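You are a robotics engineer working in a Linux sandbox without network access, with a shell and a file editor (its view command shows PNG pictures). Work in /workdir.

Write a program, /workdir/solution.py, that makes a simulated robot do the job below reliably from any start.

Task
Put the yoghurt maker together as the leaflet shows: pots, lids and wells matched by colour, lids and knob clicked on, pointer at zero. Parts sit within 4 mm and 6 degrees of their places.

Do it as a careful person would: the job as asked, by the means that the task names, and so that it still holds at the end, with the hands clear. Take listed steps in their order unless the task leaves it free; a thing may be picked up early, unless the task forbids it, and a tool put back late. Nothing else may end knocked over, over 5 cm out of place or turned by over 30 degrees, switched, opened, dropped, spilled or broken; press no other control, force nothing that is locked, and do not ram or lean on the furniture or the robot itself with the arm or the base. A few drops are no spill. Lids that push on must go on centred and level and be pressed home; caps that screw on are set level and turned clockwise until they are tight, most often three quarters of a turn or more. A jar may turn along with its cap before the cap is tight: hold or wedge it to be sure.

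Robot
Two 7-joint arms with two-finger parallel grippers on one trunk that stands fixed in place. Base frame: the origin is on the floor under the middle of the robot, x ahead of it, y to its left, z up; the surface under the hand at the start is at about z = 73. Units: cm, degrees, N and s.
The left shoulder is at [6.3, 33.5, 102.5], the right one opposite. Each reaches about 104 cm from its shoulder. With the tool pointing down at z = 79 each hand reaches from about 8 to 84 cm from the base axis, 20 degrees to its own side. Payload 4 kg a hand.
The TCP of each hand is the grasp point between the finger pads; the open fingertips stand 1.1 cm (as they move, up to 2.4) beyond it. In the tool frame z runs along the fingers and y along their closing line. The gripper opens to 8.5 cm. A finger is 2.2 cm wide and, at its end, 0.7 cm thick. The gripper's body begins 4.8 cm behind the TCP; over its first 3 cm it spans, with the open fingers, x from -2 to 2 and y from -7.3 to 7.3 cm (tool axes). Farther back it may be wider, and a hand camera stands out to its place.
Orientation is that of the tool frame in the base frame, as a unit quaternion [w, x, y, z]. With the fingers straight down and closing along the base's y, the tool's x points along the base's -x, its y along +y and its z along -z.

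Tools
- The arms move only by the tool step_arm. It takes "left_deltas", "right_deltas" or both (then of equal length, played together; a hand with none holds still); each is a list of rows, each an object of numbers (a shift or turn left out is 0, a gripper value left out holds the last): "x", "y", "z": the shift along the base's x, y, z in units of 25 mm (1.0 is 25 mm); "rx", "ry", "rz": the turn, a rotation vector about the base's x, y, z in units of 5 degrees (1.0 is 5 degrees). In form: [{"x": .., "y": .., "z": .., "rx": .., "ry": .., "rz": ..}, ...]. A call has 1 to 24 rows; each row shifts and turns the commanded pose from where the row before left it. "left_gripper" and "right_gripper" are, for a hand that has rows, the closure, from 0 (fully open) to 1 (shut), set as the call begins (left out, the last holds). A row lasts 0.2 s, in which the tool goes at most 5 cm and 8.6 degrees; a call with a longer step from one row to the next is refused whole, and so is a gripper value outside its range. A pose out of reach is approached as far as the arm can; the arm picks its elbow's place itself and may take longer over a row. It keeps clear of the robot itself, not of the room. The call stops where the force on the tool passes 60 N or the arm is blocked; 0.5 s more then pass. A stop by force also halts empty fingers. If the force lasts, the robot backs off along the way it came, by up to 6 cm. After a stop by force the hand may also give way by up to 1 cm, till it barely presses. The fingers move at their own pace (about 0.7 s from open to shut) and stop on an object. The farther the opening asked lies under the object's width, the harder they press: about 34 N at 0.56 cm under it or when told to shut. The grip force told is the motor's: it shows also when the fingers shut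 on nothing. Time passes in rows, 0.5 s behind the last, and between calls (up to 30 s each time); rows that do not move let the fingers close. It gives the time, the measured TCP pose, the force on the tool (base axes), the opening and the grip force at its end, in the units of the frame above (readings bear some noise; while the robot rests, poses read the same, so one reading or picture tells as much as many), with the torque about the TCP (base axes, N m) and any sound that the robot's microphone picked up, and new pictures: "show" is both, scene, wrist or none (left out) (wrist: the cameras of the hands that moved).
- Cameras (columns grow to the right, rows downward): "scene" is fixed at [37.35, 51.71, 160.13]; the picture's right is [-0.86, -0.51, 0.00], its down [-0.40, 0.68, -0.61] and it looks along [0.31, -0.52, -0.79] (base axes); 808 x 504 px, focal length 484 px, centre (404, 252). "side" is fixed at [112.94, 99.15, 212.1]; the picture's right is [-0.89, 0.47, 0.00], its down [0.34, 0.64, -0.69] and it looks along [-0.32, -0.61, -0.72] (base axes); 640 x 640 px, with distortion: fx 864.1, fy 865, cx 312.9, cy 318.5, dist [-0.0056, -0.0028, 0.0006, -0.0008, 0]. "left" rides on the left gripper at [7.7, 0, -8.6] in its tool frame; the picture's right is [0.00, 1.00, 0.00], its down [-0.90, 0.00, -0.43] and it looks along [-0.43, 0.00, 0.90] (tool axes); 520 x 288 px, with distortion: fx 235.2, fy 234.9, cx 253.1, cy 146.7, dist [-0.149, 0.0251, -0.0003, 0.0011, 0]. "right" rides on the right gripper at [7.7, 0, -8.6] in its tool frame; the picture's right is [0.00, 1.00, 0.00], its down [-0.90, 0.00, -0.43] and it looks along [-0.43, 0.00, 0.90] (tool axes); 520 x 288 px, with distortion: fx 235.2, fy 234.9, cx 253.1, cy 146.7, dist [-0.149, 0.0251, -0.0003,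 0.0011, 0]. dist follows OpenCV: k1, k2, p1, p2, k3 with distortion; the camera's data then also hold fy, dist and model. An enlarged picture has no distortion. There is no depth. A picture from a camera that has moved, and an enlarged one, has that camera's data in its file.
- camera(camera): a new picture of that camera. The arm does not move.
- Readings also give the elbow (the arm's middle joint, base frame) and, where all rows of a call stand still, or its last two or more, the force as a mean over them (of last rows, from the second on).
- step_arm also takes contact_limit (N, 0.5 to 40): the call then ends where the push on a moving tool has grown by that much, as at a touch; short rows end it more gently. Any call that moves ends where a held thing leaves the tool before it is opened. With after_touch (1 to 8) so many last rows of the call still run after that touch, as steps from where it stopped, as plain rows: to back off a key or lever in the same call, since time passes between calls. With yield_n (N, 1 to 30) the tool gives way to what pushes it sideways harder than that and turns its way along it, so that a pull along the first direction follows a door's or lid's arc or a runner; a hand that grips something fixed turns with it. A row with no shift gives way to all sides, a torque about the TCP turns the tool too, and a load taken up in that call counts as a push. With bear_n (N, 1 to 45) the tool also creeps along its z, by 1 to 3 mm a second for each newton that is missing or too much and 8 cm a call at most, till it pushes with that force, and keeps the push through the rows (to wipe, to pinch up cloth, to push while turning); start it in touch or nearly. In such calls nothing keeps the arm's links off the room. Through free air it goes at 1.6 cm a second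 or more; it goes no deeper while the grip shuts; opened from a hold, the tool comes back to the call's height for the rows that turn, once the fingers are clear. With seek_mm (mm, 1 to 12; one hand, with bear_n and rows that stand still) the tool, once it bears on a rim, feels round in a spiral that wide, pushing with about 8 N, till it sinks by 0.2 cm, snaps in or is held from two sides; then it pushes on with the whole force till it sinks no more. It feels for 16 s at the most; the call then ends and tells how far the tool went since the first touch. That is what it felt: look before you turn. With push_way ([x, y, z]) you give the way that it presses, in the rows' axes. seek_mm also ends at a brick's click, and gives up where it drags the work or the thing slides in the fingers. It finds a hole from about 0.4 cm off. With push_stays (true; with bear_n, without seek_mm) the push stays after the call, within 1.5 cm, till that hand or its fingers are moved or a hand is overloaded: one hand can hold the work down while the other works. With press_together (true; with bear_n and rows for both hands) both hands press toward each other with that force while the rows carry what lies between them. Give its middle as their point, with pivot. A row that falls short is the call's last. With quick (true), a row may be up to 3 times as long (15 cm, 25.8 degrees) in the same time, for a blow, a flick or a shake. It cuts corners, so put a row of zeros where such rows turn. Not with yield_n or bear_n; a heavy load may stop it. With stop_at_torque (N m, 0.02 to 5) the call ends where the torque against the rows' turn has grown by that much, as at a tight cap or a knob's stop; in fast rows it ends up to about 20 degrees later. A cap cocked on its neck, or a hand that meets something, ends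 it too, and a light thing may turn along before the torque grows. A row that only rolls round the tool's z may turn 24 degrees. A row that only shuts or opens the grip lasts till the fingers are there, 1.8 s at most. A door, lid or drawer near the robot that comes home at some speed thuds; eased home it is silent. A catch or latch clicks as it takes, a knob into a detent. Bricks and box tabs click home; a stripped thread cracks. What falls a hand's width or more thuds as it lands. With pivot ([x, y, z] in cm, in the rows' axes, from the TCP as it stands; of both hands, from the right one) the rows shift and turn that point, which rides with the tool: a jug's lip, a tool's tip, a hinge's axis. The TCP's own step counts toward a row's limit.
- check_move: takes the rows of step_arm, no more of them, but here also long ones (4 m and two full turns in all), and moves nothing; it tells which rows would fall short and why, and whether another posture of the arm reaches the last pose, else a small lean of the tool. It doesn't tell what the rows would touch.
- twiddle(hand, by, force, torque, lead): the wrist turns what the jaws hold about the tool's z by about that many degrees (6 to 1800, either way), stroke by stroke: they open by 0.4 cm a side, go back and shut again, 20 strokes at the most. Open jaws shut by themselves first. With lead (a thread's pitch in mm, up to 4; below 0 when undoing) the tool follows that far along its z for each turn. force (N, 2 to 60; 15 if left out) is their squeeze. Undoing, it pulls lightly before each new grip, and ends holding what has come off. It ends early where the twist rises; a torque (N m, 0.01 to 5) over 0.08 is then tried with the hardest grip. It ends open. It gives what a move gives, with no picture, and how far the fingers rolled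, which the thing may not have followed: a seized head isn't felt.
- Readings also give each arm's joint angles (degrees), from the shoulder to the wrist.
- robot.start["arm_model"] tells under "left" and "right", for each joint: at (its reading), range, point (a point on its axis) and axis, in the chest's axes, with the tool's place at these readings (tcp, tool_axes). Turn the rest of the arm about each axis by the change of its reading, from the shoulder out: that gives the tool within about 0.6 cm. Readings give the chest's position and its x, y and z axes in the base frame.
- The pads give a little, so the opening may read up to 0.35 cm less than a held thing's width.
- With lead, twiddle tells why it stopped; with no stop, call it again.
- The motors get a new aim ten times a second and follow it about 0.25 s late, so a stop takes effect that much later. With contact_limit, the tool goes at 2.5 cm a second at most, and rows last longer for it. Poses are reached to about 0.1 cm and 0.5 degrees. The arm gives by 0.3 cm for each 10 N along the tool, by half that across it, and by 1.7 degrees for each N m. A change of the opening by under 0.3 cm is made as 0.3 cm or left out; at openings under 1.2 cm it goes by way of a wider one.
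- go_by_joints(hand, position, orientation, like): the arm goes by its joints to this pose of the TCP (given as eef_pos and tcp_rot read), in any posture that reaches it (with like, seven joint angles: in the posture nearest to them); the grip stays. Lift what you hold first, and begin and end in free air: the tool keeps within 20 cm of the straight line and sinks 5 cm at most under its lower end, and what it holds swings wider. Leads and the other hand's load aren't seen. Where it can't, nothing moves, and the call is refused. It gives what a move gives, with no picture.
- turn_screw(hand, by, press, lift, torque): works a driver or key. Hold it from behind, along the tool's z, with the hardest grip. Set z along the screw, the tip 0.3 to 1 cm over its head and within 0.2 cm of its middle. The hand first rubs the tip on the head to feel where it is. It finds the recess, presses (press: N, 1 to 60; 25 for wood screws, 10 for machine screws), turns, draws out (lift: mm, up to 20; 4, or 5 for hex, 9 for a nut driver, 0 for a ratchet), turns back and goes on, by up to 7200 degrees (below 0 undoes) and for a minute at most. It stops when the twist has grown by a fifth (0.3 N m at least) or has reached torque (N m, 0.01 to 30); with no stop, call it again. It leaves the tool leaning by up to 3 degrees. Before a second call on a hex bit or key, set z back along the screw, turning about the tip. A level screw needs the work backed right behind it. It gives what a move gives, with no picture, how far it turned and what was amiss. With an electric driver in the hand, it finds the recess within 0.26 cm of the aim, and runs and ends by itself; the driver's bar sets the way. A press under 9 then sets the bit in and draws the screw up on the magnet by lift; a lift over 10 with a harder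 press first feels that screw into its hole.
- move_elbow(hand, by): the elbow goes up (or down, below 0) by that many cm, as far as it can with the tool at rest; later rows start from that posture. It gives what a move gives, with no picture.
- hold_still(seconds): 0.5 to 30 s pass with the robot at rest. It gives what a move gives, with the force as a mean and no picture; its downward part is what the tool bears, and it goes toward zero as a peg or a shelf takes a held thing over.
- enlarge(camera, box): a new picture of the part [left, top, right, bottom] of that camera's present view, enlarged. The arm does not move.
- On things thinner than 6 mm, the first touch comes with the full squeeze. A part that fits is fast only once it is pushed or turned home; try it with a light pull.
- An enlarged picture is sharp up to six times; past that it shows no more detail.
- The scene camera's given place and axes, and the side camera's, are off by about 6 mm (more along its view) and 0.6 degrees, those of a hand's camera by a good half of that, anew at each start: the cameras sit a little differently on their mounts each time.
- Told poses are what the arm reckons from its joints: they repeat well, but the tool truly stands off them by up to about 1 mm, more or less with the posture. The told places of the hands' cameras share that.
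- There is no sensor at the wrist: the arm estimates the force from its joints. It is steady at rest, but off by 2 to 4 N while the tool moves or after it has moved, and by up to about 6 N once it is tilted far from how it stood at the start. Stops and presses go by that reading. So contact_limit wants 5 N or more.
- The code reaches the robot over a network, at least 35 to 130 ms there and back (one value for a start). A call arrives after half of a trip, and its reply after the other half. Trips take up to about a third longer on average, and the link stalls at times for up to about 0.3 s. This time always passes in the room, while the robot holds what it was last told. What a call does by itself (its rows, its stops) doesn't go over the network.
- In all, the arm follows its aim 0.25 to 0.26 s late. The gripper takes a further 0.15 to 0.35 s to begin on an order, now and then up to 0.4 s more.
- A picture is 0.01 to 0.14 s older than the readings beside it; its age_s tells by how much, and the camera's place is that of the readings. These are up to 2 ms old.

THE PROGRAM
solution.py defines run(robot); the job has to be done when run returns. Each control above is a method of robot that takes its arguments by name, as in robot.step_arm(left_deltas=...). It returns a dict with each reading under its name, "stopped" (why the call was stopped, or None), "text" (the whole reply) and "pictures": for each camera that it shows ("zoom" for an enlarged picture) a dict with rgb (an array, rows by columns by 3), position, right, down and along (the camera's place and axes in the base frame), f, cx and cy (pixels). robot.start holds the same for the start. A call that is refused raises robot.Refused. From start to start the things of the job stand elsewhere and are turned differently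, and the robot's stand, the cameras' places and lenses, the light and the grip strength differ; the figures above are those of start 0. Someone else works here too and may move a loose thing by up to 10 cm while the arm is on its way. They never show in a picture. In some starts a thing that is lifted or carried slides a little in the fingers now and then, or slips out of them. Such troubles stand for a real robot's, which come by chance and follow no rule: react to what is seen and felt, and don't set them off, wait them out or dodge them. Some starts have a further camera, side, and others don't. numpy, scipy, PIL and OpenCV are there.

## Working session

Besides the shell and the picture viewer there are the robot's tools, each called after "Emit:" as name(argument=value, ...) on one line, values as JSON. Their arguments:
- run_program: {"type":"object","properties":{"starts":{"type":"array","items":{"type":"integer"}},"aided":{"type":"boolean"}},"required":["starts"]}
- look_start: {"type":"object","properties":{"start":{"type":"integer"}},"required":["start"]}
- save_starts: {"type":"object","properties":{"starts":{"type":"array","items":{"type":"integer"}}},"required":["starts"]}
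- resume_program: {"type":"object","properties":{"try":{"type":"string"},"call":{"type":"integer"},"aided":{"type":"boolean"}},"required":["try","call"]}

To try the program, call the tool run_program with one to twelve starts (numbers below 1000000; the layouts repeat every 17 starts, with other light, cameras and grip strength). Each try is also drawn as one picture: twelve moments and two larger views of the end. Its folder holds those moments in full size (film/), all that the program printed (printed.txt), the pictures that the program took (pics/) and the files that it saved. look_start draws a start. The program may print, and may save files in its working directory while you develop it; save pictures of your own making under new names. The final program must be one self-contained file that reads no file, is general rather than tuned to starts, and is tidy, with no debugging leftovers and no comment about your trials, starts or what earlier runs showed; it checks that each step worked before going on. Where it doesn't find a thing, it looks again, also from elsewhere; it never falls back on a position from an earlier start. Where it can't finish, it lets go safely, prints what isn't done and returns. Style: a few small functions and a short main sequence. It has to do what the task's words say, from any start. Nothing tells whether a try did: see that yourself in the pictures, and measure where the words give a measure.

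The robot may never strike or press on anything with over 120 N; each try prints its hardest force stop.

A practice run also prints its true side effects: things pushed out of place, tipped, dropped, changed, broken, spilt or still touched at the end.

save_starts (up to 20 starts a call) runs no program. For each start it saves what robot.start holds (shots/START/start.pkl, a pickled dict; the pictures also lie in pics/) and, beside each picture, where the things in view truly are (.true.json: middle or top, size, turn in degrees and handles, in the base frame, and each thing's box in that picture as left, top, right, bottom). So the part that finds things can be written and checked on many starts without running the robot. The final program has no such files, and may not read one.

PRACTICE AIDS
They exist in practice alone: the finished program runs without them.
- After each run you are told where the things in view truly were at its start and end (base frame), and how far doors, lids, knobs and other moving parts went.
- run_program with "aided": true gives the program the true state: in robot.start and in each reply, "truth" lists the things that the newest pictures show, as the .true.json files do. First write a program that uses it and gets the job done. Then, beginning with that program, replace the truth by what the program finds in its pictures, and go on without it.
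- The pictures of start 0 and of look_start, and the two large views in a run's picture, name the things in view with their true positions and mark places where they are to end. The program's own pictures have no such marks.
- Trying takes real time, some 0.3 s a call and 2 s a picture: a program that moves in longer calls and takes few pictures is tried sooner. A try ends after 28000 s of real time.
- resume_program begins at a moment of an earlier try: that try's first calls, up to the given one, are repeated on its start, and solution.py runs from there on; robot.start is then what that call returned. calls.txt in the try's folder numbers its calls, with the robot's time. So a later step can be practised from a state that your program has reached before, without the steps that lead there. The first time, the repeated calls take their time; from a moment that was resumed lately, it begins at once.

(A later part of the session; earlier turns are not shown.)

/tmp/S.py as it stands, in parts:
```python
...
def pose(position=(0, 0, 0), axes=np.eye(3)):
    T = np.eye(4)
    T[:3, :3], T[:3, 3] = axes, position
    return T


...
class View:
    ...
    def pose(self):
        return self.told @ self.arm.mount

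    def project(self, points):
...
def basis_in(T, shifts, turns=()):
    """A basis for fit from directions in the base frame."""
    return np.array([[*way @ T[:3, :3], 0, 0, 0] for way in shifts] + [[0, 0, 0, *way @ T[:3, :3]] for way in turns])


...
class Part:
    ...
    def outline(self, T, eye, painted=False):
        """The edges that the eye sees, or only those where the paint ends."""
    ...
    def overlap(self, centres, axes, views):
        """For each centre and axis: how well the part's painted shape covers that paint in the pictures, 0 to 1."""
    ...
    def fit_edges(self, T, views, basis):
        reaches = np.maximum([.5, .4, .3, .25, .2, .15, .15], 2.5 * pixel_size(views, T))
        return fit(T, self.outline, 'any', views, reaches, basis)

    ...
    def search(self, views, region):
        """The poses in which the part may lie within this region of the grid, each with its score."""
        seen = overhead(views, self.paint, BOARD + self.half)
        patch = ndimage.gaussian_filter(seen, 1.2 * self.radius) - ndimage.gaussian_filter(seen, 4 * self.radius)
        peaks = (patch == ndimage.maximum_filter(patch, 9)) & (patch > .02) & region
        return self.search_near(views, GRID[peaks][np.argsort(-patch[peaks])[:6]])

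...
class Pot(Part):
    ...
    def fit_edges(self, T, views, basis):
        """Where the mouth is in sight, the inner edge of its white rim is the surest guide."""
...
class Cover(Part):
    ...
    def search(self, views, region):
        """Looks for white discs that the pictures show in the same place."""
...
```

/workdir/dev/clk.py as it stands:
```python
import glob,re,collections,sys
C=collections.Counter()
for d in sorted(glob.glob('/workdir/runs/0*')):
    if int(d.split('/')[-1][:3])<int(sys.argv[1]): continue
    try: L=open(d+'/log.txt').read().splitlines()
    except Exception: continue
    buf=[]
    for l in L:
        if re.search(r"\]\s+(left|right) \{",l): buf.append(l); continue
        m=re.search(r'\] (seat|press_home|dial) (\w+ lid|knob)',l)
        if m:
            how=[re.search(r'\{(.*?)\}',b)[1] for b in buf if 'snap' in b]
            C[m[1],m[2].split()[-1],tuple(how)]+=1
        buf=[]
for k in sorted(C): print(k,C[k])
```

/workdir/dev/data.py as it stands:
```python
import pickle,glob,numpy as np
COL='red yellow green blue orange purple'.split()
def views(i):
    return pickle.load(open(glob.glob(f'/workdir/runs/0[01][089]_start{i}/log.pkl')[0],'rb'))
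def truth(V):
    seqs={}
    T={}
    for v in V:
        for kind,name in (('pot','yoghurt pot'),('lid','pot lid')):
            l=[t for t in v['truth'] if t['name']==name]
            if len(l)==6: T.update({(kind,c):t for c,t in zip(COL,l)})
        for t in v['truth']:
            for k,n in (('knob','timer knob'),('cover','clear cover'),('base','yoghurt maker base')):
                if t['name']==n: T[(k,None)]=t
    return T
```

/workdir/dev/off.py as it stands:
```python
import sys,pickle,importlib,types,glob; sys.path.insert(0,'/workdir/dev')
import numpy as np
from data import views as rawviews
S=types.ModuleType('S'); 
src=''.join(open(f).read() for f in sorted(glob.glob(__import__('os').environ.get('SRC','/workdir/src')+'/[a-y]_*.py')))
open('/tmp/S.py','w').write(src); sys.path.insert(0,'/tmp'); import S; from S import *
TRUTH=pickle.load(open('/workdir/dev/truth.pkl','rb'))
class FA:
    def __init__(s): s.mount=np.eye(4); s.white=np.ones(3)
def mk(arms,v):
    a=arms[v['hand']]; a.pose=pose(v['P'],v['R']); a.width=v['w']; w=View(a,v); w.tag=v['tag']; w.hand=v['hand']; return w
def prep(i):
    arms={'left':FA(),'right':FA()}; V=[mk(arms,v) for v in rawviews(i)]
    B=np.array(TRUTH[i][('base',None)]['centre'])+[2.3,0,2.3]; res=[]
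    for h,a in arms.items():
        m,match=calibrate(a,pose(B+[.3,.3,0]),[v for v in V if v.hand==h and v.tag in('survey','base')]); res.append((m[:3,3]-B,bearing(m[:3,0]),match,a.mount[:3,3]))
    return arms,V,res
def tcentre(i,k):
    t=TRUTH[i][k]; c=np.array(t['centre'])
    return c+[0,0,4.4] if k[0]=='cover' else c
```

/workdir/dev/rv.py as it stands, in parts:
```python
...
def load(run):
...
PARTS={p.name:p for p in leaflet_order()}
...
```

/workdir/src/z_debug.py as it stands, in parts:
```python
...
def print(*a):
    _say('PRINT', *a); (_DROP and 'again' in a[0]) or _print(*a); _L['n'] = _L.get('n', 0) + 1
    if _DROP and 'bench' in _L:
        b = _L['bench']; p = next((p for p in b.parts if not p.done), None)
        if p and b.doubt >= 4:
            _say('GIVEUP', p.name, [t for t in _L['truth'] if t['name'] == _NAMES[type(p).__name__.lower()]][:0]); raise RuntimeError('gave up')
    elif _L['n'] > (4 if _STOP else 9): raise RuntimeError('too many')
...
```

Emit:
run_program(starts=[122,123,124,125,126,127,128,129,130,131,132,136])

```text
start 122: the program ran to its end; ended at 918 s after 651 calls; force stops 0; side effects: none; picture: runs/044_start122/film.png
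truly, at the start (base frame, cm): yoghurt pot middle [60.5, -23.0, 77.9], turned -90.0 degrees; yoghurt pot middle [50.6, -35.6, 77.9], turned 93.0 degrees; yoghurt pot middle [60.5, -14.5, 77.9], turned -90.0 degrees; yoghurt pot middle [51.5, -14.5, 77.9], turned -90.0 degrees; yoghurt pot middle [51.5, -23.0, 77.9], turned -90.0 degrees; yoghurt pot middle [60.7, -34.8, 77.9], turned -143.0 degrees; clear cover middle [54.3, 48.3, 79.7], turned 106.0 degrees; pot lid middle [44.4, 24.7, 75.2], turned -90.0 degrees; pot lid middle [39.5, -13.7, 75.2], turned 50.0 degrees; pot lid middle [36.9, -23.8, 75.2], turned 33.0 degrees; pot lid middle [53.3, 24.7, 75.2], turned -90.0 degrees; pot lid middle [62.2, 24.7, 75.2], turned -90.0 degrees; pot lid middle [39.1, -33.4, 75.2], turned -46.0 degrees; timer knob middle [34.5, 10.4, 75.4], turned -87.0 degrees; yoghurt maker base middle [51.1, 5.5, 76.7], turned -90.0 degrees; yoghurt maker board middle [50.0, 5.5, 73.7], turned -90.0 degrees
truly, at the end (base frame, cm): yoghurt pot middle [57.4, 13.5, 80.5], turned -60.0 degrees; yoghurt pot middle [57.4, 5.6, 80.5], turned 153.0 degrees; yoghurt pot middle [57.3, -2.4, 80.5], turned -105.0 degrees; yoghurt pot middle [49.6, 13.4, 80.5], turned -44.0 degrees; yoghurt pot middle [49.6, 5.5, 80.5], turned -90.0 degrees; yoghurt pot middle [49.6, -2.4, 80.5], turned -113.0 degrees; clear cover middle [53.5, 5.5, 82.3], turned 90.0 degrees; pot lid middle [57.4, 13.5, 83.5], turned -105.0 degrees; pot lid middle [57.4, 5.6, 83.5], turned 66.0 degrees; pot lid middle [57.4, -2.4, 83.5], turned 123.0 degrees; pot lid middle [49.6, 13.4, 83.5], turned -90.0 degrees; pot lid middle [49.6, 5.5, 83.5], turned 178.0 degrees; pot lid middle [49.6, -2.4, 83.5], turned 1.0 degrees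; timer knob middle [41.9, -2.0, 78.1], turned -91.0 degrees
blue pot: it has moved; looking again
The yoghurt maker is put together.

start 123: the program ran to its end; ended at 1200 s after 813 calls; force stops 0; side effects: none; picture: runs/044_start123/film.png
truly, at the start (base frame, cm): yoghurt pot middle [74.9, -24.1, 77.9], turned -116.0 degrees; yoghurt pot middle [61.4, -34.1, 77.9], turned -134.0 degrees; yoghurt pot middle [74.8, -13.5, 77.9], turned -63.0 degrees; yoghurt pot middle [65.4, -13.8, 77.9], turned -42.0 degrees; yoghurt pot middle [64.0, -23.9, 77.9], turned 147.0 degrees; yoghurt pot middle [72.9, -36.5, 77.9], turned -137.0 degrees; clear cover middle [60.7, 47.1, 79.7], turned 40.0 degrees; pot lid middle [49.2, 26.5, 75.2], turned 0.0 degrees; pot lid middle [46.1, -14.1, 75.2], turned 68.0 degrees; pot lid middle [50.4, -25.4, 75.2], turned 31.0 degrees; pot lid middle [63.3, 24.7, 75.2], turned -90.0 degrees; pot lid middle [74.8, 25.9, 75.2], turned -84.0 degrees; pot lid middle [52.6, -34.8, 75.2], turned -104.0 degrees; timer knob middle [42.3, 13.2, 74.7], turned -30.0 degrees; yoghurt maker base middle [61.1, 5.5, 76.7], turned -90.0 degrees; yoghurt maker board middle [60.0, 5.5, 73.7], turned -90.0 degrees
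truly, at the end (base frame, cm): yoghurt pot middle [67.4, 13.6, 80.5], turned -79.0 degrees; yoghurt pot middle [67.4, 5.5, 80.5], turned -103.0 degrees; yoghurt pot middle [67.5, -2.5, 80.5], turned -48.0 degrees; yoghurt pot middle [59.7, 13.5, 80.5], turned -54.0 degrees; yoghurt pot middle [59.7, 5.5, 80.5], turned 163.0 degrees; yoghurt pot middle [59.7, -2.5, 80.5], turned -111.0 degrees; clear cover middle [63.7, 5.7, 82.3], turned -90.0 degrees; pot lid middle [67.4, 13.6, 83.5], turned -47.0 degrees; pot lid middle [67.4, 5.5, 83.5], turned 84.0 degrees; pot lid middle [67.5, -2.5, 83.5], turned 139.0 degrees; pot lid middle [59.7, 13.5, 83.5], turned -178.0 degrees; pot lid middle [59.7, 5.5, 83.5], turned -115.0 degrees; pot lid middle [59.7, -2.5, 83.5], turned -69.0 degrees; timer knob middle [51.9, -2.0, 78.1], turned -94.0 degrees
red pot: it slipped out of the fingers; looking again
green lid: it has moved; looking again
blue pot: it slipped out of the fingers; looking again
The yoghurt maker is put together.

start 124: the program ran to its end; ended at 921 s after 665 calls; force stops 0; side effects: none; picture: runs/044_start124/film.png
truly, at the start (base frame, cm): yoghurt pot middle [79.2, -21.4, 76.4], turned -12.0 degrees; yoghurt pot middle [59.2, -29.1, 77.9], turned -90.0 degrees; yoghurt pot middle [79.8, -7.2, 76.9], turned 123.0 degrees; yoghurt pot middle [61.5, -9.5, 77.9], turned -90.0 degrees; yoghurt pot middle [59.8, -18.6, 77.9], turned 85.0 degrees; yoghurt pot middle [74.9, -31.2, 77.9], turned 5.0 degrees; clear cover middle [57.0, 47.6, 79.7], turned -10.0 degrees; pot lid middle [54.5, 31.3, 75.2], turned -93.0 degrees; pot lid middle [53.6, -8.5, 75.2], turned 115.0 degrees; pot lid middle [51.5, -18.0, 75.2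], turned -90.0 degrees; pot lid middle [63.3, 29.7, 75.2], turned -90.0 degrees; pot lid middle [72.2, 29.7, 75.2], turned -90.0 degrees; pot lid middle [50.5, -30.0, 75.2], turned 50.0 degrees; timer knob middle [45.2, 15.3, 75.4], turned -26.0 degrees; yoghurt maker base middle [61.1, 10.5, 76.7], turned -90.0 degrees; yoghurt maker board middle [60.0, 10.5, 73.7], turned -90.0 degrees
truly, at the end (base frame, cm): yoghurt pot middle [67.5, 18.5, 80.5], turned 80.0 degrees; yoghurt pot middle [67.4, 10.5, 80.5], turned 17.0 degrees; yoghurt pot middle [67.5, 2.5, 80.5], turned 93.0 degrees; yoghurt pot middle [59.6, 18.6, 80.5], turned -90.0 degrees; yoghurt pot middle [59.6, 10.5, 80.5], turned 101.0 degrees; yoghurt pot middle [59.7, 2.5, 80.5], turned 35.0 degrees; clear cover middle [63.4, 10.6, 82.3], turned -89.0 degrees; pot lid middle [67.5, 18.5, 83.5], turned 176.0 degrees; pot lid middle [67.4, 10.5, 83.5], turned 131.0 degrees; pot lid middle [67.5, 2.5, 83.5], turned -90.0 degrees; pot lid middle [59.6, 18.6, 83.5], turned 147.0 degrees; pot lid middle [59.6, 10.5, 83.7], turned -164.0 degrees; pot lid middle [59.7, 2.5, 83.5], turned 98.0 degrees; timer knob middle [51.9, 3.0, 78.1], turned -90.0 degrees; yoghurt maker base middle [61.1, 10.5, 76.7], turned -90.0 degrees
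blue lid: it has moved; looking again
The yoghurt maker is put together.

start 125: the program ran to its end; ended at 868 s after 610 calls; force stops 0; side effects: none; picture: runs/044_start125/film.png
truly, at the start (base frame, cm): yoghurt pot middle [64.8, -23.2, 77.9], turned 84.0 degrees; yoghurt pot middle [52.3, -34.9, 77.9], turned 120.0 degrees; yoghurt pot middle [69.5, -8.9, 76.4], turned 53.0 degrees; yoghurt pot middle [51.5, -14.5, 77.9], turned -90.0 degrees; yoghurt pot middle [51.5, -23.0, 77.9], turned -90.0 degrees; yoghurt pot middle [63.0, -32.7, 77.9], turned 46.0 degrees; clear cover middle [51.2, 41.3, 79.7], turned -178.0 degrees; pot lid middle [44.4, 24.7, 75.2], turned -90.0 degrees; pot lid middle [41.5, -14.5, 75.2], turned -90.0 degrees; pot lid middle [41.5, -23.0, 75.2], turned -90.0 degrees; pot lid middle [54.1, 25.9, 75.2], turned -17.0 degrees; pot lid middle [62.2, 24.7, 75.2], turned -90.0 degrees; pot lid middle [43.0, -31.2, 75.2], turned 38.0 degrees; timer knob middle [33.6, 30.1, 75.4], turned 17.0 degrees; yoghurt maker base middle [51.1, 5.5, 76.7], turned -90.0 degrees; yoghurt maker board middle [50.0, 5.5, 73.7], turned -90.0 degrees
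truly, at the end (base frame, cm): yoghurt pot middle [57.4, 13.5, 80.5], turned 114.0 degrees; yoghurt pot middle [57.4, 5.5, 80.5], turned 180.0 degrees; yoghurt pot middle [57.4, -2.5, 80.5], turned 23.0 degrees; yoghurt pot middle [49.6, 13.5, 80.5], turned -74.0 degrees; yoghurt pot middle [49.7, 5.5, 80.5], turned -87.0 degrees; yoghurt pot middle [49.6, -2.5, 80.5], turned 75.0 degrees; clear cover middle [53.5, 5.5, 82.3], turned 90.0 degrees; pot lid middle [57.4, 13.5, 83.5], turned -87.0 degrees; pot lid middle [57.4, 5.5, 83.5], turned -77.0 degrees; pot lid middle [57.4, -2.5, 83.5], turned 60.0 degrees; pot lid middle [49.6, 13.5, 83.5], turned -122.0 degrees; pot lid middle [49.7, 5.5, 83.5], turned -93.0 degrees; pot lid middle [49.6, -2.5, 83.5], turned 84.0 degrees; timer knob middle [41.9, -2.0, 78.1], turned -89.0 degrees
The yoghurt maker is put together.

start 126: the program ran to its end; ended at 958 s after 682 calls; force stops 0; side effects: none; picture: runs/044_start126/film.png
truly, at the start (base frame, cm): yoghurt pot middle [64.5, -20.1, 77.9], turned -171.0 degrees; yoghurt pot middle [56.5, -31.5, 77.9], turned -90.0 degrees; yoghurt pot middle [74.9, -17.6, 76.4], turned -177.0 degrees; yoghurt pot middle [55.4, -14.9, 77.9], turned -31.0 degrees; yoghurt pot middle [56.5, -23.0, 77.9], turned -90.0 degrees; yoghurt pot middle [67.0, -35.7, 77.9], turned -145.0 degrees; clear cover middle [52.7, 43.6, 79.7], turned 89.0 degrees; pot lid middle [49.4, 24.7, 75.2], turned -90.0 degrees; pot lid middle [46.5, -14.5, 75.2], turned -90.0 degrees; pot lid middle [46.5, -23.0, 75.2], turned -90.0 degrees; pot lid middle [58.3, 24.7, 75.2], turned -90.0 degrees; pot lid middle [67.2, 24.7, 75.2], turned -90.0 degrees; pot lid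 middle [47.3, -36.9, 75.2], turned 127.0 degrees; timer knob middle [36.7, 11.2, 74.5], turned -92.0 degrees; yoghurt maker base middle [56.1, 5.5, 76.7], turned -90.0 degrees; yoghurt maker board middle [55.0, 5.5, 73.7], turned -90.0 degrees
truly, at the end (base frame, cm): yoghurt pot middle [62.4, 13.6, 80.5], turned -140.0 degrees; yoghurt pot middle [62.5, 5.5, 80.5], turned -75.0 degrees; yoghurt pot middle [62.4, -2.4, 80.5], turned -161.0 degrees; yoghurt pot middle [54.7, 13.6, 80.5], turned -30.0 degrees; yoghurt pot middle [54.7, 5.6, 80.5], turned -105.0 degrees; yoghurt pot middle [54.5, -2.5, 80.5], turned -130.0 degrees; clear cover middle [58.6, 5.5, 82.3], turned 90.0 degrees; pot lid middle [62.4, 13.6, 83.5], turned -89.0 degrees; pot lid middle [62.5, 5.5, 83.5], turned 0.0 degrees; pot lid middle [62.4, -2.4, 83.5], turned -76.0 degrees; pot lid middle [54.7, 13.6, 83.5], turned 166.0 degrees; pot lid middle [54.7, 5.6, 83.5], turned -179.0 degrees; pot lid middle [54.5, -2.5, 83.5], turned 170.0 degrees; timer knob middle [46.9, -2.0, 78.1], turned -89.0 degrees
The yoghurt maker is put together.

start 127: the program ran to its end; ended at 1148 s after 759 calls; force stops 0; side effects: none; picture: runs/044_start127/film.png
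truly, at the start (base frame, cm): yoghurt pot middle [66.5, -26.6, 77.9], turned -104.0 degrees; yoghurt pot middle [64.3, -34.3, 77.9], turned -98.0 degrees; yoghurt pot middle [79.0, -18.9, 75.7], turned -98.0 degrees; yoghurt pot middle [59.7, -18.0, 77.9], turned 5.0 degrees; yoghurt pot middle [54.1, -27.9, 77.9], turned -2.0 degrees; yoghurt pot middle [78.5, -37.1, 75.7], turned 87.0 degrees; clear cover middle [51.2, 46.6, 79.7], turned 85.0 degrees; pot lid middle [49.4, 24.7, 75.2], turned -90.0 degrees; pot lid middle [46.5, -14.5, 75.2], turned -90.0 degrees; pot lid middle [46.5, -23.0, 75.2], turned -90.0 degrees; pot lid middle [58.3, 24.7, 75.2], turned -90.0 degrees; pot lid middle [67.1, 29.5, 75.2], turned -156.0 degrees; pot lid middle [48.2, -36.4, 75.2], turned 18.0 degrees; timer knob middle [36.7, 20.0, 74.5], turned -90.0 degrees; yoghurt maker base middle [56.1, 5.5, 76.7], turned -90.0 degrees; yoghurt maker board middle [55.0, 5.5, 73.7], turned -90.0 degrees
truly, at the end (base frame, cm): yoghurt pot middle [62.3, 13.5, 80.5], turned -60.0 degrees; yoghurt pot middle [62.4, 5.4, 80.5], turned -68.0 degrees; yoghurt pot middle [62.4, -2.5, 80.5], turned -104.0 degrees; yoghurt pot middle [54.6, 13.5, 80.5], turned 52.0 degrees; yoghurt pot middle [54.6, 5.5, 80.5], turned 28.0 degrees; yoghurt pot middle [54.6, -2.4, 80.5], turned 150.0 degrees; clear cover middle [58.5, 5.5, 82.3], turned 90.0 degrees; pot lid middle [62.3, 13.5, 83.5], turned -104.0 degrees; pot lid middle [62.4, 5.4, 83.5], turned -150.0 degrees; pot lid middle [62.4, -2.5, 83.5], turned 1.0 degrees; pot lid middle [54.6, 13.5, 83.5], turned 166.0 degrees; pot lid middle [54.6, 5.5, 83.5], turned 158.0 degrees; pot lid middle [54.6, -2.4, 83.5], turned 64.0 degrees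; timer knob middle [46.9, -2.0, 78.1], turned -91.0 degrees
The yoghurt maker is put together.

start 128: the program ran to its end; ended at 912 s after 654 calls; force stops 0; side effects: none; picture: runs/044_start128/film.png
truly, at the start (base frame, cm): yoghurt pot middle [71.4, -40.6, 76.4], turned -44.0 degrees; yoghurt pot middle [51.5, -46.5, 77.9], turned -90.0 degrees; yoghurt pot middle [69.2, -23.1, 76.4], turned 25.0 degrees; yoghurt pot middle [51.5, -29.5, 77.9], turned -90.0 degrees; yoghurt pot middle [51.5, -38.0, 77.9], turned -90.0 degrees; yoghurt pot middle [60.5, -46.5, 77.9], turned -90.0 degrees; clear cover middle [42.6, 28.3, 79.7], turned -92.0 degrees; pot lid middle [44.4, 9.7, 75.2], turned -90.0 degrees; pot lid middle [41.5, -29.5, 75.2], turned -90.0 degrees; pot lid middle [41.5, -38.0, 75.2], turned -90.0 degrees; pot lid middle [53.3, 9.7, 75.2], turned -90.0 degrees; pot lid middle [62.2, 9.7, 75.2], turned -90.0 degrees; pot lid middle [41.5, -46.5, 75.2], turned -90.0 degrees; timer knob middle [35.9, 5.4, 75.4], turned -15.0 degrees; yoghurt maker base middle [51.1, -9.5, 76.7], turned -90.0 degrees; yoghurt maker board middle [50.0, -9.5, 73.7], turned -90.0 degrees
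truly, at the end (base frame, cm): yoghurt pot middle [57.3, -1.5, 80.5], turned 17.0 degrees; yoghurt pot middle [57.5, -9.4, 80.5], turned 3.0 degrees; yoghurt pot middle [57.4, -17.4, 80.5], turned -36.0 degrees; yoghurt pot middle [49.6, -1.4, 80.5], turned -45.0 degrees; yoghurt pot middle [49.6, -9.4, 80.5], turned 0.0 degrees; yoghurt pot middle [49.6, -17.4, 80.5], turned -60.0 degrees; clear cover middle [53.7, -9.6, 82.3], turned -90.0 degrees; pot lid middle [57.3, -1.5, 83.5], turned -94.0 degrees; pot lid middle [57.5, -9.4, 83.5], turned -52.0 degrees; pot lid middle [57.4, -17.4, 83.5], turned -3.0 degrees; pot lid middle [49.6, -1.4, 83.5], turned -122.0 degrees; pot lid middle [49.6, -9.4, 83.5], turned -92.0 degrees; pot lid middle [49.6, -17.4, 83.5], turned -132.0 degrees; timer knob middle [41.9, -17.0, 78.1], turned -91.0 degrees; yoghurt maker base middle [51.1, -9.5, 76.7], turned -90.0 degrees; yoghurt maker board middle [50.0, -9.5, 73.7], turned -90.0 degrees
purple lid: it has moved; looking again
The yoghurt maker is put together.

start 129: the program ran to its end; ended at 1022 s after 740 calls; force stops 0; side effects: none; picture: runs/044_start129/film.png
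truly, at the start (base frame, cm): yoghurt pot middle [79.8, -20.5, 77.9], turned 28.0 degrees; yoghurt pot middle [66.5, -26.5, 77.9], turned -90.0 degrees; yoghurt pot middle [77.6, -7.4, 77.9], turned 105.0 degrees; yoghurt pot middle [66.5, -9.5, 77.9], turned -90.0 degrees; yoghurt pot middle [68.0, -18.3, 77.9], turned -72.0 degrees; yoghurt pot middle [75.2, -31.3, 77.9], turned 16.0 degrees; clear cover middle [67.1, 53.1, 79.7], turned 139.0 degrees; pot lid middle [56.1, 31.8, 75.2], turned 17.0 degrees; pot lid middle [56.5, -9.5, 75.2], turned -90.0 degrees; pot lid middle [56.5, -18.0, 75.2], turned -90.0 degrees; pot lid middle [68.1, 31.8, 75.2], turned 66.0 degrees; pot lid middle [78.0, 32.6, 75.2], turned 103.0 degrees; pot lid middle [54.9, -33.3, 74.9], turned 167.0 degrees; timer knob middle [50.3, 22.1, 75.4], turned -24.0 degrees; yoghurt maker base middle [66.1, 10.5, 76.7], turned -90.0 degrees; yoghurt maker board middle [65.0, 10.5, 73.7], turned -90.0 degrees
truly, at the end (base frame, cm): yoghurt pot middle [72.5, 18.6, 80.5], turned 104.0 degrees; yoghurt pot middle [72.4, 10.6, 80.5], turned 15.0 degrees; yoghurt pot middle [72.5, 2.6, 80.5], turned 106.0 degrees; yoghurt pot middle [64.6, 18.6, 80.5], turned -105.0 degrees; yoghurt pot middle [64.7, 10.6, 80.5], turned -74.0 degrees; yoghurt pot middle [64.7, 2.5, 80.5], turned -16.0 degrees; clear cover middle [68.5, 10.5, 82.3], turned 90.0 degrees; pot lid middle [72.5, 18.6, 83.5], turned 30.0 degrees; pot lid middle [72.4, 10.6, 83.5], turned -90.0 degrees; pot lid middle [72.5, 2.6, 83.5], turned -76.0 degrees; pot lid middle [64.6, 18.6, 83.5], turned -9.0 degrees; pot lid middle [64.7, 10.6, 83.5], turned 58.0 degrees; pot lid middle [64.7, 2.5, 83.5], turned -67.0 degrees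; timer knob middle [56.9, 3.0, 78.1], turned -89.0 degrees
green lid: it has moved; looking again
purple pot: it has moved; looking again
The yoghurt maker is put together.

start 130: the program ran to its end; ended at 929 s after 668 calls; force stops 0; side effects: none; picture: runs/044_start130/film.png
truly, at the start (base frame, cm): yoghurt pot middle [64.8, -28.9, 77.9], turned 60.0 degrees; yoghurt pot middle [48.8, -49.5, 75.7], turned 176.0 degrees; yoghurt pot middle [60.3, -18.4, 77.9], turned -91.0 degrees; yoghurt pot middle [53.3, -18.9, 77.9], turned -94.0 degrees; yoghurt pot middle [52.6, -28.7, 77.9], turned 39.0 degrees; yoghurt pot middle [60.5, -36.5, 77.9], turned -90.0 degrees; clear cover middle [44.2, 38.6, 79.7], turned 86.0 degrees; pot lid middle [40.7, 21.1, 75.2], turned -180.0 degrees; pot lid middle [44.8, -19.6, 75.2], turned 94.0 degrees; pot lid middle [41.5, -28.0, 75.2], turned -90.0 degrees; pot lid middle [53.3, 19.7, 75.2], turned -90.0 degrees; pot lid middle [62.2, 19.7, 75.2], turned -90.0 degrees; pot lid middle [38.5, -42.4, 75.2], turned 61.0 degrees; timer knob middle [35.8, 14.3, 75.4], turned 100.0 degrees; yoghurt maker base middle [51.1, 0.5, 76.7], turned -90.0 degrees; yoghurt maker board middle [50.0, 0.5, 73.7], turned -90.0 degrees
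truly, at the end (base frame, cm): yoghurt pot middle [57.4, 8.5, 80.5], turned 90.0 degrees; yoghurt pot middle [57.4, 0.5, 80.5], turned 180.0 degrees; yoghurt pot middle [57.5, -7.5, 80.5], turned -60.0 degrees; yoghurt pot middle [49.6, 8.5, 80.5], turned -78.0 degrees; yoghurt pot middle [49.6, 0.4, 80.5], turned 54.0 degrees; yoghurt pot middle [49.6, -7.5, 80.5], turned -75.0 degrees; clear cover middle [53.4, 0.5, 82.3], turned 90.0 degrees; pot lid middle [57.4, 8.5, 83.5], turned -178.0 degrees; pot lid middle [57.4, 0.5, 83.5], turned 123.0 degrees; pot lid middle [57.5, -7.5, 83.5], turned -46.0 degrees; pot lid middle [49.6, 8.5, 83.5], turned -92.0 degrees; pot lid middle [49.6, 0.4, 83.5], turned -91.0 degrees; pot lid middle [49.6, -7.5, 83.5], turned 111.0 degrees; timer knob middle [41.9, -7.0, 78.1], turned -88.0 degrees
The yoghurt maker is put together.

start 131: the program ran to its end; ended at 879 s after 628 calls; force stops 0; side effects: none; picture: runs/044_start131/film.png
truly, at the start (base frame, cm): yoghurt pot middle [81.8, -33.0, 76.4], turned 147.0 degrees; yoghurt pot middle [61.5, -41.5, 77.9], turned -90.0 degrees; yoghurt pot middle [79.2, -22.4, 76.4], turned -68.0 degrees; yoghurt pot middle [61.5, -24.5, 77.9], turned -90.0 degrees; yoghurt pot middle [61.5, -33.0, 77.9], turned -90.0 degrees; yoghurt pot middle [74.3, -41.6, 77.9], turned -46.0 degrees; clear cover middle [60.2, 39.4, 79.6], turned -41.0 degrees; pot lid middle [46.9, 16.5, 75.2], turned 101.0 degrees; pot lid middle [51.5, -24.5, 75.2], turned -90.0 degrees; pot lid middle [51.5, -33.0, 75.2], turned -90.0 degrees; pot lid middle [63.3, 14.7, 75.2], turned -90.0 degrees; pot lid middle [72.2, 14.7, 75.2], turned -90.0 degrees; pot lid middle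 [51.5, -41.5, 75.2], turned -90.0 degrees; timer knob middle [44.4, -0.2, 75.4], turned 52.0 degrees; yoghurt maker base middle [61.1, -4.5, 76.7], turned -90.0 degrees; yoghurt maker board middle [60.0, -4.5, 73.7], turned -90.0 degrees
truly, at the end (base frame, cm): yoghurt pot middle [67.5, 3.5, 80.5], turned -153.0 degrees; yoghurt pot middle [67.5, -4.5, 80.5], turned 0.0 degrees; yoghurt pot middle [67.4, -12.5, 80.5], turned -22.0 degrees; yoghurt pot middle [59.6, 3.5, 80.5], turned -75.0 degrees; yoghurt pot middle [59.7, -4.5, 80.5], turned 0.0 degrees; yoghurt pot middle [59.6, -12.5, 80.5], turned -32.0 degrees; clear cover middle [63.6, -4.4, 82.3], turned -90.0 degrees; pot lid middle [67.5, 3.5, 83.5], turned 83.0 degrees; pot lid middle [67.5, -4.5, 83.5], turned 13.0 degrees; pot lid middle [67.4, -12.5, 83.5], turned -88.0 degrees; pot lid middle [59.6, 3.5, 83.5], turned -87.0 degrees; pot lid middle [59.7, -4.5, 83.5], turned -91.0 degrees; pot lid middle [59.6, -12.5, 83.5], turned -32.0 degrees; timer knob middle [51.9, -12.0, 78.1], turned -90.0 degrees
The yoghurt maker is put together.

start 132: the program ran to its end; ended at 1042 s after 717 calls; force stops 0; side effects: none; picture: runs/044_start132/film.png
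truly, at the start (base frame, cm): yoghurt pot middle [70.9, -19.1, 77.9], turned 122.0 degrees; yoghurt pot middle [56.5, -31.5, 77.9], turned -90.0 degrees; yoghurt pot middle [74.7, -8.5, 77.0], turned 73.0 degrees; yoghurt pot middle [56.5, -14.5, 77.9], turned -90.0 degrees; yoghurt pot middle [56.7, -21.8, 77.9], turned -18.0 degrees; yoghurt pot middle [65.9, -34.3, 77.9], turned 117.0 degrees; clear cover middle [59.9, 38.5, 79.7], turned -178.0 degrees; pot lid middle [49.4, 24.7, 75.2], turned -90.0 degrees; pot lid middle [46.5, -14.5, 75.2], turned -90.0 degrees; pot lid middle [46.5, -23.0, 75.2], turned -90.0 degrees; pot lid middle [58.3, 24.7, 75.2], turned -90.0 degrees; pot lid middle [67.2, 24.7, 75.2], turned -90.0 degrees; pot lid middle [46.5, -31.5, 75.2], turned -90.0 degrees; timer knob middle [36.6, 15.7, 74.5], turned -91.0 degrees; yoghurt maker base middle [56.1, 5.5, 76.7], turned -90.0 degrees; yoghurt maker board middle [55.0, 5.5, 73.7], turned -90.0 degrees
truly, at the end (base frame, cm): yoghurt pot middle [62.4, 13.6, 80.5], turned 165.0 degrees; yoghurt pot middle [62.5, 5.6, 80.5], turned 15.0 degrees; yoghurt pot middle [62.5, -2.4, 80.5], turned 54.0 degrees; yoghurt pot middle [54.5, 13.5, 80.5], turned -90.0 degrees; yoghurt pot middle [54.6, 5.5, 80.5], turned -37.0 degrees; yoghurt pot middle [54.7, -2.5, 80.5], turned 135.0 degrees; clear cover middle [58.5, 5.5, 82.3], turned 90.0 degrees; pot lid middle [62.4, 13.6, 83.5], turned 162.0 degrees; pot lid middle [62.5, 5.6, 83.5], turned 1.0 degrees; pot lid middle [62.5, -2.4, 83.5], turned -89.0 degrees; pot lid middle [54.5, 13.5, 83.5], turned 153.0 degrees; pot lid middle [54.6, 5.5, 83.5], turned -61.0 degrees; pot lid middle [54.7, -2.5, 83.5], turned -43.0 degrees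; timer knob middle [46.9, -2.0, 78.1], turned -90.0 degrees
red pot: it slipped out of the fingers; looking again
The yoghurt maker is put together.

start 136: the program ran to its end; ended at 994 s after 697 calls; force stops 0; side effects: none; picture: runs/044_start136/film.png
truly, at the start (base frame, cm): yoghurt pot middle [78.6, -34.9, 77.9], turned 106.0 degrees; yoghurt pot middle [67.9, -59.3, 75.7], turned -180.0 degrees; yoghurt pot middle [86.8, -31.1, 76.4], turned 29.0 degrees; yoghurt pot middle [66.5, -29.5, 77.9], turned -90.0 degrees; yoghurt pot middle [68.7, -38.1, 77.9], turned 146.0 degrees; yoghurt pot middle [80.9, -46.6, 77.9], turned -173.0 degrees; clear cover middle [61.7, 26.8, 79.7], turned -180.0 degrees; pot lid middle [59.4, 9.7, 75.2], turned -90.0 degrees; pot lid middle [58.0, -27.8, 75.2], turned -99.0 degrees; pot lid middle [58.2, -38.7, 75.2], turned -69.0 degrees; pot lid middle [68.3, 9.7, 75.2], turned -90.0 degrees; pot lid middle [77.2, 9.7, 75.2], turned -90.0 degrees; pot lid middle [55.4, -51.4, 75.2], turned -167.0 degrees; timer knob middle [48.8, -6.1, 75.4], turned -111.0 degrees; yoghurt maker base middle [66.1, -9.5, 76.7], turned -90.0 degrees; yoghurt maker board middle [65.0, -9.5, 73.7], turned -90.0 degrees
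truly, at the end (base frame, cm): yoghurt pot middle [72.5, -1.4, 80.5], turned 167.0 degrees; yoghurt pot middle [72.4, -9.4, 80.5], turned 170.0 degrees; yoghurt pot middle [72.5, -17.4, 80.5], turned 90.0 degrees; yoghurt pot middle [64.7, -1.5, 80.5], turned -45.0 degrees; yoghurt pot middle [64.5, -9.5, 80.5], turned -138.0 degrees; yoghurt pot middle [64.6, -17.5, 80.5], turned 174.0 degrees; clear cover middle [68.4, -9.5, 82.3], turned 90.0 degrees; pot lid middle [72.5, -1.4, 83.5], turned -105.0 degrees; pot lid middle [72.4, -9.4, 83.5], turned 5.0 degrees; pot lid middle [72.5, -17.4, 83.5], turned -82.0 degrees; pot lid middle [64.7, -1.5, 83.5], turned -90.0 degrees; pot lid middle [64.5, -9.5, 83.5], turned -106.0 degrees; pot lid middle [64.6, -17.5, 83.5], turned -107.0 degrees; timer knob middle [56.9, -17.0, 78.1], turned -88.0 degrees
The yoghurt maker is put together.
```

```bash
cd /workdir; python dev/clk.py 44; awk "/plan orange lid/{f=1} f{print}" runs/044_start124/log.txt | head -9 | cut -c1-165; echo; awk "/plan knob/{f=1} f{print}" runs/044_start123/log.txt | head -9 | cut -c1-190; echo; grep -h -B1 'RAISED' runs/044*/log.txt | grep -v '^--' | cut -c1-130; grep -h 'press_home.*clicked' runs/044*/log.txt | python -c "
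import sys,re,numpy as np
R=[(np.hypot(*eval(re.search(r'shift (\[.*?\])',l)[1])),float(re.search(r'best (\S+)',l)[1])) for l in sys.stdin]
R=np.array(R); print(len(R),np.percentile(R[:,0],[50,90,100]),np.percentile(R[:,1],[0,10,50]))"; python dev/fk.py 044 | cut -c1-150
```

```text
('dial', 'knob', ()) 1
('press_home', 'lid', ()) 2
('press_home', 'lid', ("'bear_n': 30",)) 71
('seat', 'knob', ("'bear_n': 25",)) 12
('seat', 'lid', ()) 71
('seat', 'lid', ('',)) 1
[474   660] plan orange lid left direct lean [9.0, 5.0] yaw 29 cpu 0.6
[481   673] pick orange lid at [72.2, 29.8, 75.2] tilt 0 w 5.67 shift [-0.03, -0.07] best 0.91 cpu 0.1
[487   684]       left {'contact_limit': 8} [59.63, 10.52, 85.34] w 5.67 F [1.0, -2.0, 1.0] [] the force on the tool changed by as much
[488   685]       left {} [59.63, 10.52, 85.33] w 7.08 F [1.0, -2.0, 0.0] ['heard: snap'] 
[489   686] seat orange lid [0.08, -0.04, 0.14] clicked True shift [-0.03, -0.07] best 0.00 cpu 0.0
[496   693] inspect orange lid at [59.7, 10.5, 83.5] tilt 0 seat [0.08, -0.01, 0.03] best 0.55 cpu 0.4
[504   702] inspect blue lid at [63.3, 29.8, 75.2] tilt 0 seat  best 0.74 cpu 0.5
[504   702] plan blue lid left direct lean [0.0, 0.0] yaw 60 cpu 0.6
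[510   712] pick blue lid RAISED Setback('it has moved') best 0.09

[712  1032] plan knob right ASIDE lean [15.0, -2.0] yaw -8 cpu 1.0
[724  1055] pick knob at [42.4, 13.2, 74.5] tilt 45 w 3.0 shift [-0.12, -0.03] best 0.44 cpu 0.1
[730  1068]       right {'contact_limit': 8} [52.12, -19.85, 77.18] w 2.95 F [1.0, -1.0, -1.0] [] the force on the tool changed by as much
[732  1071] set_aside knob [-0.45, -17.58, -2.97] clicked False shift [-0.12, -0.03] best 0.00 cpu 0.5
[743  1083] inspect knob at [51.8, -19.7, 75.4] tilt 0 seat  best 0.50 cpu 0.6
[743  1083] plan knob right direct lean [-0.0, 0.0] yaw 45 cpu 0.8
[750  1097] pick knob at [51.8, -19.7, 75.4] tilt 0 w 2.95 shift [-0.01, -0.0] best 0.50 cpu 0.1
[755  1108]       right {'contact_limit': 8} [52.18, -2.03, 80.52] w 2.95 F [0.0, 1.0, 2.0] [] the force on the tool changed by as much
[756  1110]       right {'bear_n': 10} [52.2, -2.01, 80.53] w 2.95 F [-2.0, -0.0, 10.0] [] 

[377   536] plan blue pot right direct lean [-0.0, 0.0] yaw 30 cpu 1.0
[382   544] pick blue pot RAISED Setback('it has moved') best 0.07
[162   232]       right {} [74.87, -24.22, 91.51] w 4.15 F [1.0, -0.0, 0.0] ['heard: thud'] the held thing left the tool; the comm
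[162   232] seat red pot RAISED Setback('it slipped out of the fingers') best 0.00
[265   389] inspect green lid at [67.6, -2.7, 83.6] tilt 0 seat [0.04, -0.13, 0.05] best 0.44 cpu 0.4
[269   394] press_home green lid RAISED Setback('it has moved') best 0.29
[504   738]       right {} [65.44, -13.91, 89.17] w 0.0 F [1.0, 0.0, -1.0] [] the held thing left the tool; the comman
[504   738] seat blue pot RAISED Setback('it slipped out of the fingers') best 0.00
[504   702] plan blue lid left direct lean [0.0, 0.0] yaw 60 cpu 0.6
[510   712] pick blue lid RAISED Setback('it has moved') best 0.09
[416   584] plan purple lid right direct lean [-10.0, 3.0] yaw -15 cpu 0.6
[421   593] pick purple lid RAISED Setback('it has moved') best 0.06
[222   306] inspect green lid at [72.4, 2.7, 83.4] tilt 0 seat [0.0, 0.04, -0.14] best 0.48 cpu 0.5
[226   311] press_home green lid RAISED Setback('it has moved') best 0.43
[382   520] plan purple pot right direct lean [10.0, -0.0] yaw -1 cpu 0.5
[387   527] pick purple pot RAISED Setback('it has moved') best 0.09
[173   249]       right {} [70.8, -19.3, 89.15] w 1.41 F [0.0, 1.0, -1.0] [] the held thing left the tool; the comman
[173   249] seat red pot RAISED Setback('it slipped out of the fingers') best 0.00
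71 [0.06403124 0.41048752 0.66407831] [0.32 0.39 0.59]
044_start122 elbow-wall 7@7 wrist-wall 12@122 lat -20@7 J2min 6@180 J5 44@580 J6 26@232 94@623 J7 135@7
044_start123 elbow-wall 12@237 wrist-wall 11@430 lat -14@8 J2min 5@713 J5 -44@430 J6 27@33 91@796 J7 143@8
044_start124 elbow-wall 11@130 wrist-wall 10@329 lat -10@552 J2min 10@465 J5 -50@468 J6 25@30 89@634 J7 145@7
044_start125 elbow-wall 7@7 wrist-wall 12@123 lat -17@7 J2min 4@538 J5 54@563 J6 28@284 92@605 J7 150@7
044_start126 elbow-wall 6@7 wrist-wall 10@418 lat -19@7 J2min 9@457 J5 63@604 J6 24@566 91@7 J7 142@7
044_start127 elbow-wall 9@111 wrist-wall 8@111 lat -18@7 J2min 6@654 J5 49@419 J6 16@111 101@683 J7 140@7
044_start128 elbow-wall 21@318 wrist-wall 13@415 lat -11@339 J2min -4@624 J5 -40@542 J6 27@459 90@637 J7 -147@7
044_start129 elbow-wall 8@7 wrist-wall 8@518 lat -16@7 J2min 11@2 J5 40@40 J6 21@32 84@358 J7 139@7
044_start130 elbow-wall 15@179 wrist-wall 8@125 lat 13@7 J2min -1@640 J5 43@174 J6 24@124 108@161 J7 -140@7
044_start131 elbow-wall 15@430 wrist-wall 11@334 lat -18@7 J2min 10@92 J5 -44@472 J6 24@429 94@601 J7 142@7
044_start132 elbow-wall 13@247 wrist-wall 13@387 lat 12@8 J2min 4@623 J5 45@636 J6 27@299 101@642 J7 -150@8
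044_start136 elbow-wall 16@194 wrist-wall 10@482 lat -11@194 J2min 7@632 J5 46@183 J6 22@160 100@167 J7 -136@7
```

```bash
cd /workdir; cat dev/rv.py | head -40; awk "/plan knob/{f=1} f{print}" runs/044_start123/log.txt | sed -n '10,18p' | cut -c1-190; grep -h -B4 -A2 'dial knob' runs/044*/log.txt | cut -c1-150
```

```text
from off import *
import cv2
def load(run):
    L=pickle.load(open(f'/workdir/runs/{run}/views.pkl','rb'))
    arms={'left':FA(),'right':FA()}; V=[]
    for v in L:
        v['rgb']=cv2.imdecode(v['rgb'],1); w=mk(arms,v); w.d=v; V.append(w)
    for h,a in arms.items():
        last=[v for v in L if v['hand']==h]
        if last: a.mount,a.white=last[-1]['mount'],last[-1]['white']
    return arms,V
PARTS={p.name:p for p in leaflet_order()}
NAMES={'Pot':'yoghurt pot','Lid':'pot lid','Knob':'timer knob','Cover':'clear cover'}
def truth_near(v,part,c):
    ts=[t for t in v.d['truth'] if t['name']==NAMES[type(part).__name__]]
    return min(ts,key=lambda t:np.linalg.norm(c-t['centre'])) if ts else None
def events(V,tag):
    out=[]
    for v in V:
        if v.d['tag'][0]==tag:
            if tag=='inspect' and out and len(out[-1])==1 and out[-1][0].d['tag']==v.d['tag'] and v.d['call']-out[-1][0].d['call']<7: out[-1].append(v)
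            else: out.append([v])
    return out
[757  1114]       right {'bear_n': 10, 'seek_mm': 6} [51.94, -2.0, 79.74] w 2.95 F [2.0, -1.0, 1.0] ['the right tool went since the first touch: [-0.26, 0.01, -0.81]'] it sank and bears agai
[758  1116]       right {'bear_n': 25} [51.91, -1.98, 79.56] w 2.95 F [-6.0, -5.0, 25.0] ['heard: snap'] 
[760  1120] seat knob [-0.18, 0.06, -0.39] clicked True shift [-0.01, -0.0] best 0.00 cpu 0.0
[770  1131] inspect knob at [52.0, -2.1, 78.0] tilt 0 seat [-0.08, -0.04, -0.13] best 0.57 cpu 0.5
[781  1144] inspect cover at [60.8, 47.2, 79.4] tilt 0 seat  best 0.74 cpu 2.0
[781  1144] plan cover left direct lean [-0.0, 0.0] yaw 60 cpu 0.3
[790  1160] pick cover at [60.8, 47.2, 79.4] tilt 0 w 3.2 shift [-0.09, -0.1] best 0.89 cpu 0.1
[799  1176]       left {'contact_limit': 8} [63.69, 5.43, 90.36] w 3.15 F [-0.0, 0.0, 0.0] [] the force on the tool changed by as much
[800  1178]       left {'bear_n': 10} [63.65, 5.44, 90.36] w 3.15 F [-1.0, 0.0, 7.0] [] 
[676   934] seat knob [0.07, -0.08, -0.51] clicked True shift [0.07, -0.08] best 0.00 cpu 0.0
[685   944] inspect knob at [56.9, 3.2, 77.9] tilt 0 seat [-0.12, 0.07, -0.22] best 0.66 cpu 0.6
[685   944] plan knob left direct lean [0.0, 0.0] yaw 0 cpu 0.5
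[693   957] pick knob at [56.9, 3.2, 77.9] tilt 0 w 2.95 shift [-0.07, -0.07] best 0.69 cpu 0.1
[696   961] dial knob [-0.12, -0.03, -0.22] clicked True shift [-0.07, -0.07] best 0.69 cpu 0.6
[704   970] inspect knob at [56.9, 3.2, 77.9] tilt 0 seat [-0.12, 0.08, -0.25] best 0.65 cpu 0.4
[711   977] inspect cover at [67.1, 53.5, 79.4] tilt 3 seat  best 0.63 cpu 1.0
```

```bash
cd /workdir/dev; cat off.py | head -30; cat > lastp.py <<'E'
from rv import *
import glob,os,sys
tiles=[];rows=[]
for d in sorted(glob.glob('/workdir/runs/044*')):
    run=os.path.basename(d); arms,V=load(run)
    for v in V:
        if v.d['tag'][0]!='press_home': continue
        part=PARTS[v.d['tag'][1]]; T0=v.d['poses'][part.name]
        m,T=part.fit_edges(T0,[v],basis_in(T0,np.eye(3)[:2]))
        ov=part.overlap(T0[None,:3,3],T0[None,:3,2],[v]).item()
        sh=np.linalg.norm((T-T0)[:3,3]); rows.append((m,sh,ov))
        if sh>.45 or m<.36:
            im=v.picture['rgb'][...,::-1].copy()
            for TT,c in ((T0,(255,0,0)),(T,(0,0,255))):
                for p in v.project(part.outline(TT,v.pose[:3,3])[0]): cv2.circle(im,tuple(np.round(p).astype(int).tolist()),2,c,-1)
            im=cv2.resize(im,(330,300)); cv2.putText(im,f'{run[9:]} {part.name} {m:.2f} {sh:.2f} {ov:.2f}',(3,14),0,.5,(0,0,0),2); tiles.append(im)
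print(np.percentile(rows,[0,5,50,95,100],axis=0).round(2))
while len(tiles)%4: tiles.append(0*tiles[0])
cv2.imwrite('/workdir/pics/lastp.png',np.vstack([np.hstack(tiles[i:i+4]) for i in range(0,len(tiles),4)]))
E
OMP_NUM_THREADS=1 python lastp.py
```

```text
import sys,pickle,importlib,types,glob; sys.path.insert(0,'/workdir/dev')
import numpy as np
from data import views as rawviews
S=types.ModuleType('S'); 
src=''.join(open(f).read() for f in sorted(glob.glob(__import__('os').environ.get('SRC','/workdir/src')+'/[a-y]_*.py')))
open('/tmp/S.py','w').write(src); sys.path.insert(0,'/tmp'); import S; from S import *
TRUTH=pickle.load(open('/workdir/dev/truth.pkl','rb'))
class FA:
    def __init__(s): s.mount=np.eye(4); s.white=np.ones(3)
def mk(arms,v):
    a=arms[v['hand']]; a.pose=pose(v['P'],v['R']); a.width=v['w']; w=View(a,v); w.tag=v['tag']; w.hand=v['hand']; return w
def prep(i):
    arms={'left':FA(),'right':FA()}; V=[mk(arms,v) for v in rawviews(i)]
    B=np.array(TRUTH[i][('base',None)]['centre'])+[2.3,0,2.3]; res=[]
    for h,a in arms.items():
        m,match=calibrate(a,pose(B+[.3,.3,0]),[v for v in V if v.hand==h and v.tag in('survey','base')]); res.append((m[:3,3]-B,bearing(m[:3,0]),match,a.mount[:3,3]))
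    return arms,V,res
def tcentre(i,k):
    t=TRUTH[i][k]; c=np.array(t['centre'])
    return c+[0,0,4.4] if k[0]=='cover' else c
[[0.28 0.01 0.4 ]
 [0.34 0.03 0.48]
 [0.61 0.06 0.56]
 [0.76 0.42 0.61]
 [0.81 0.7  0.62]]
```

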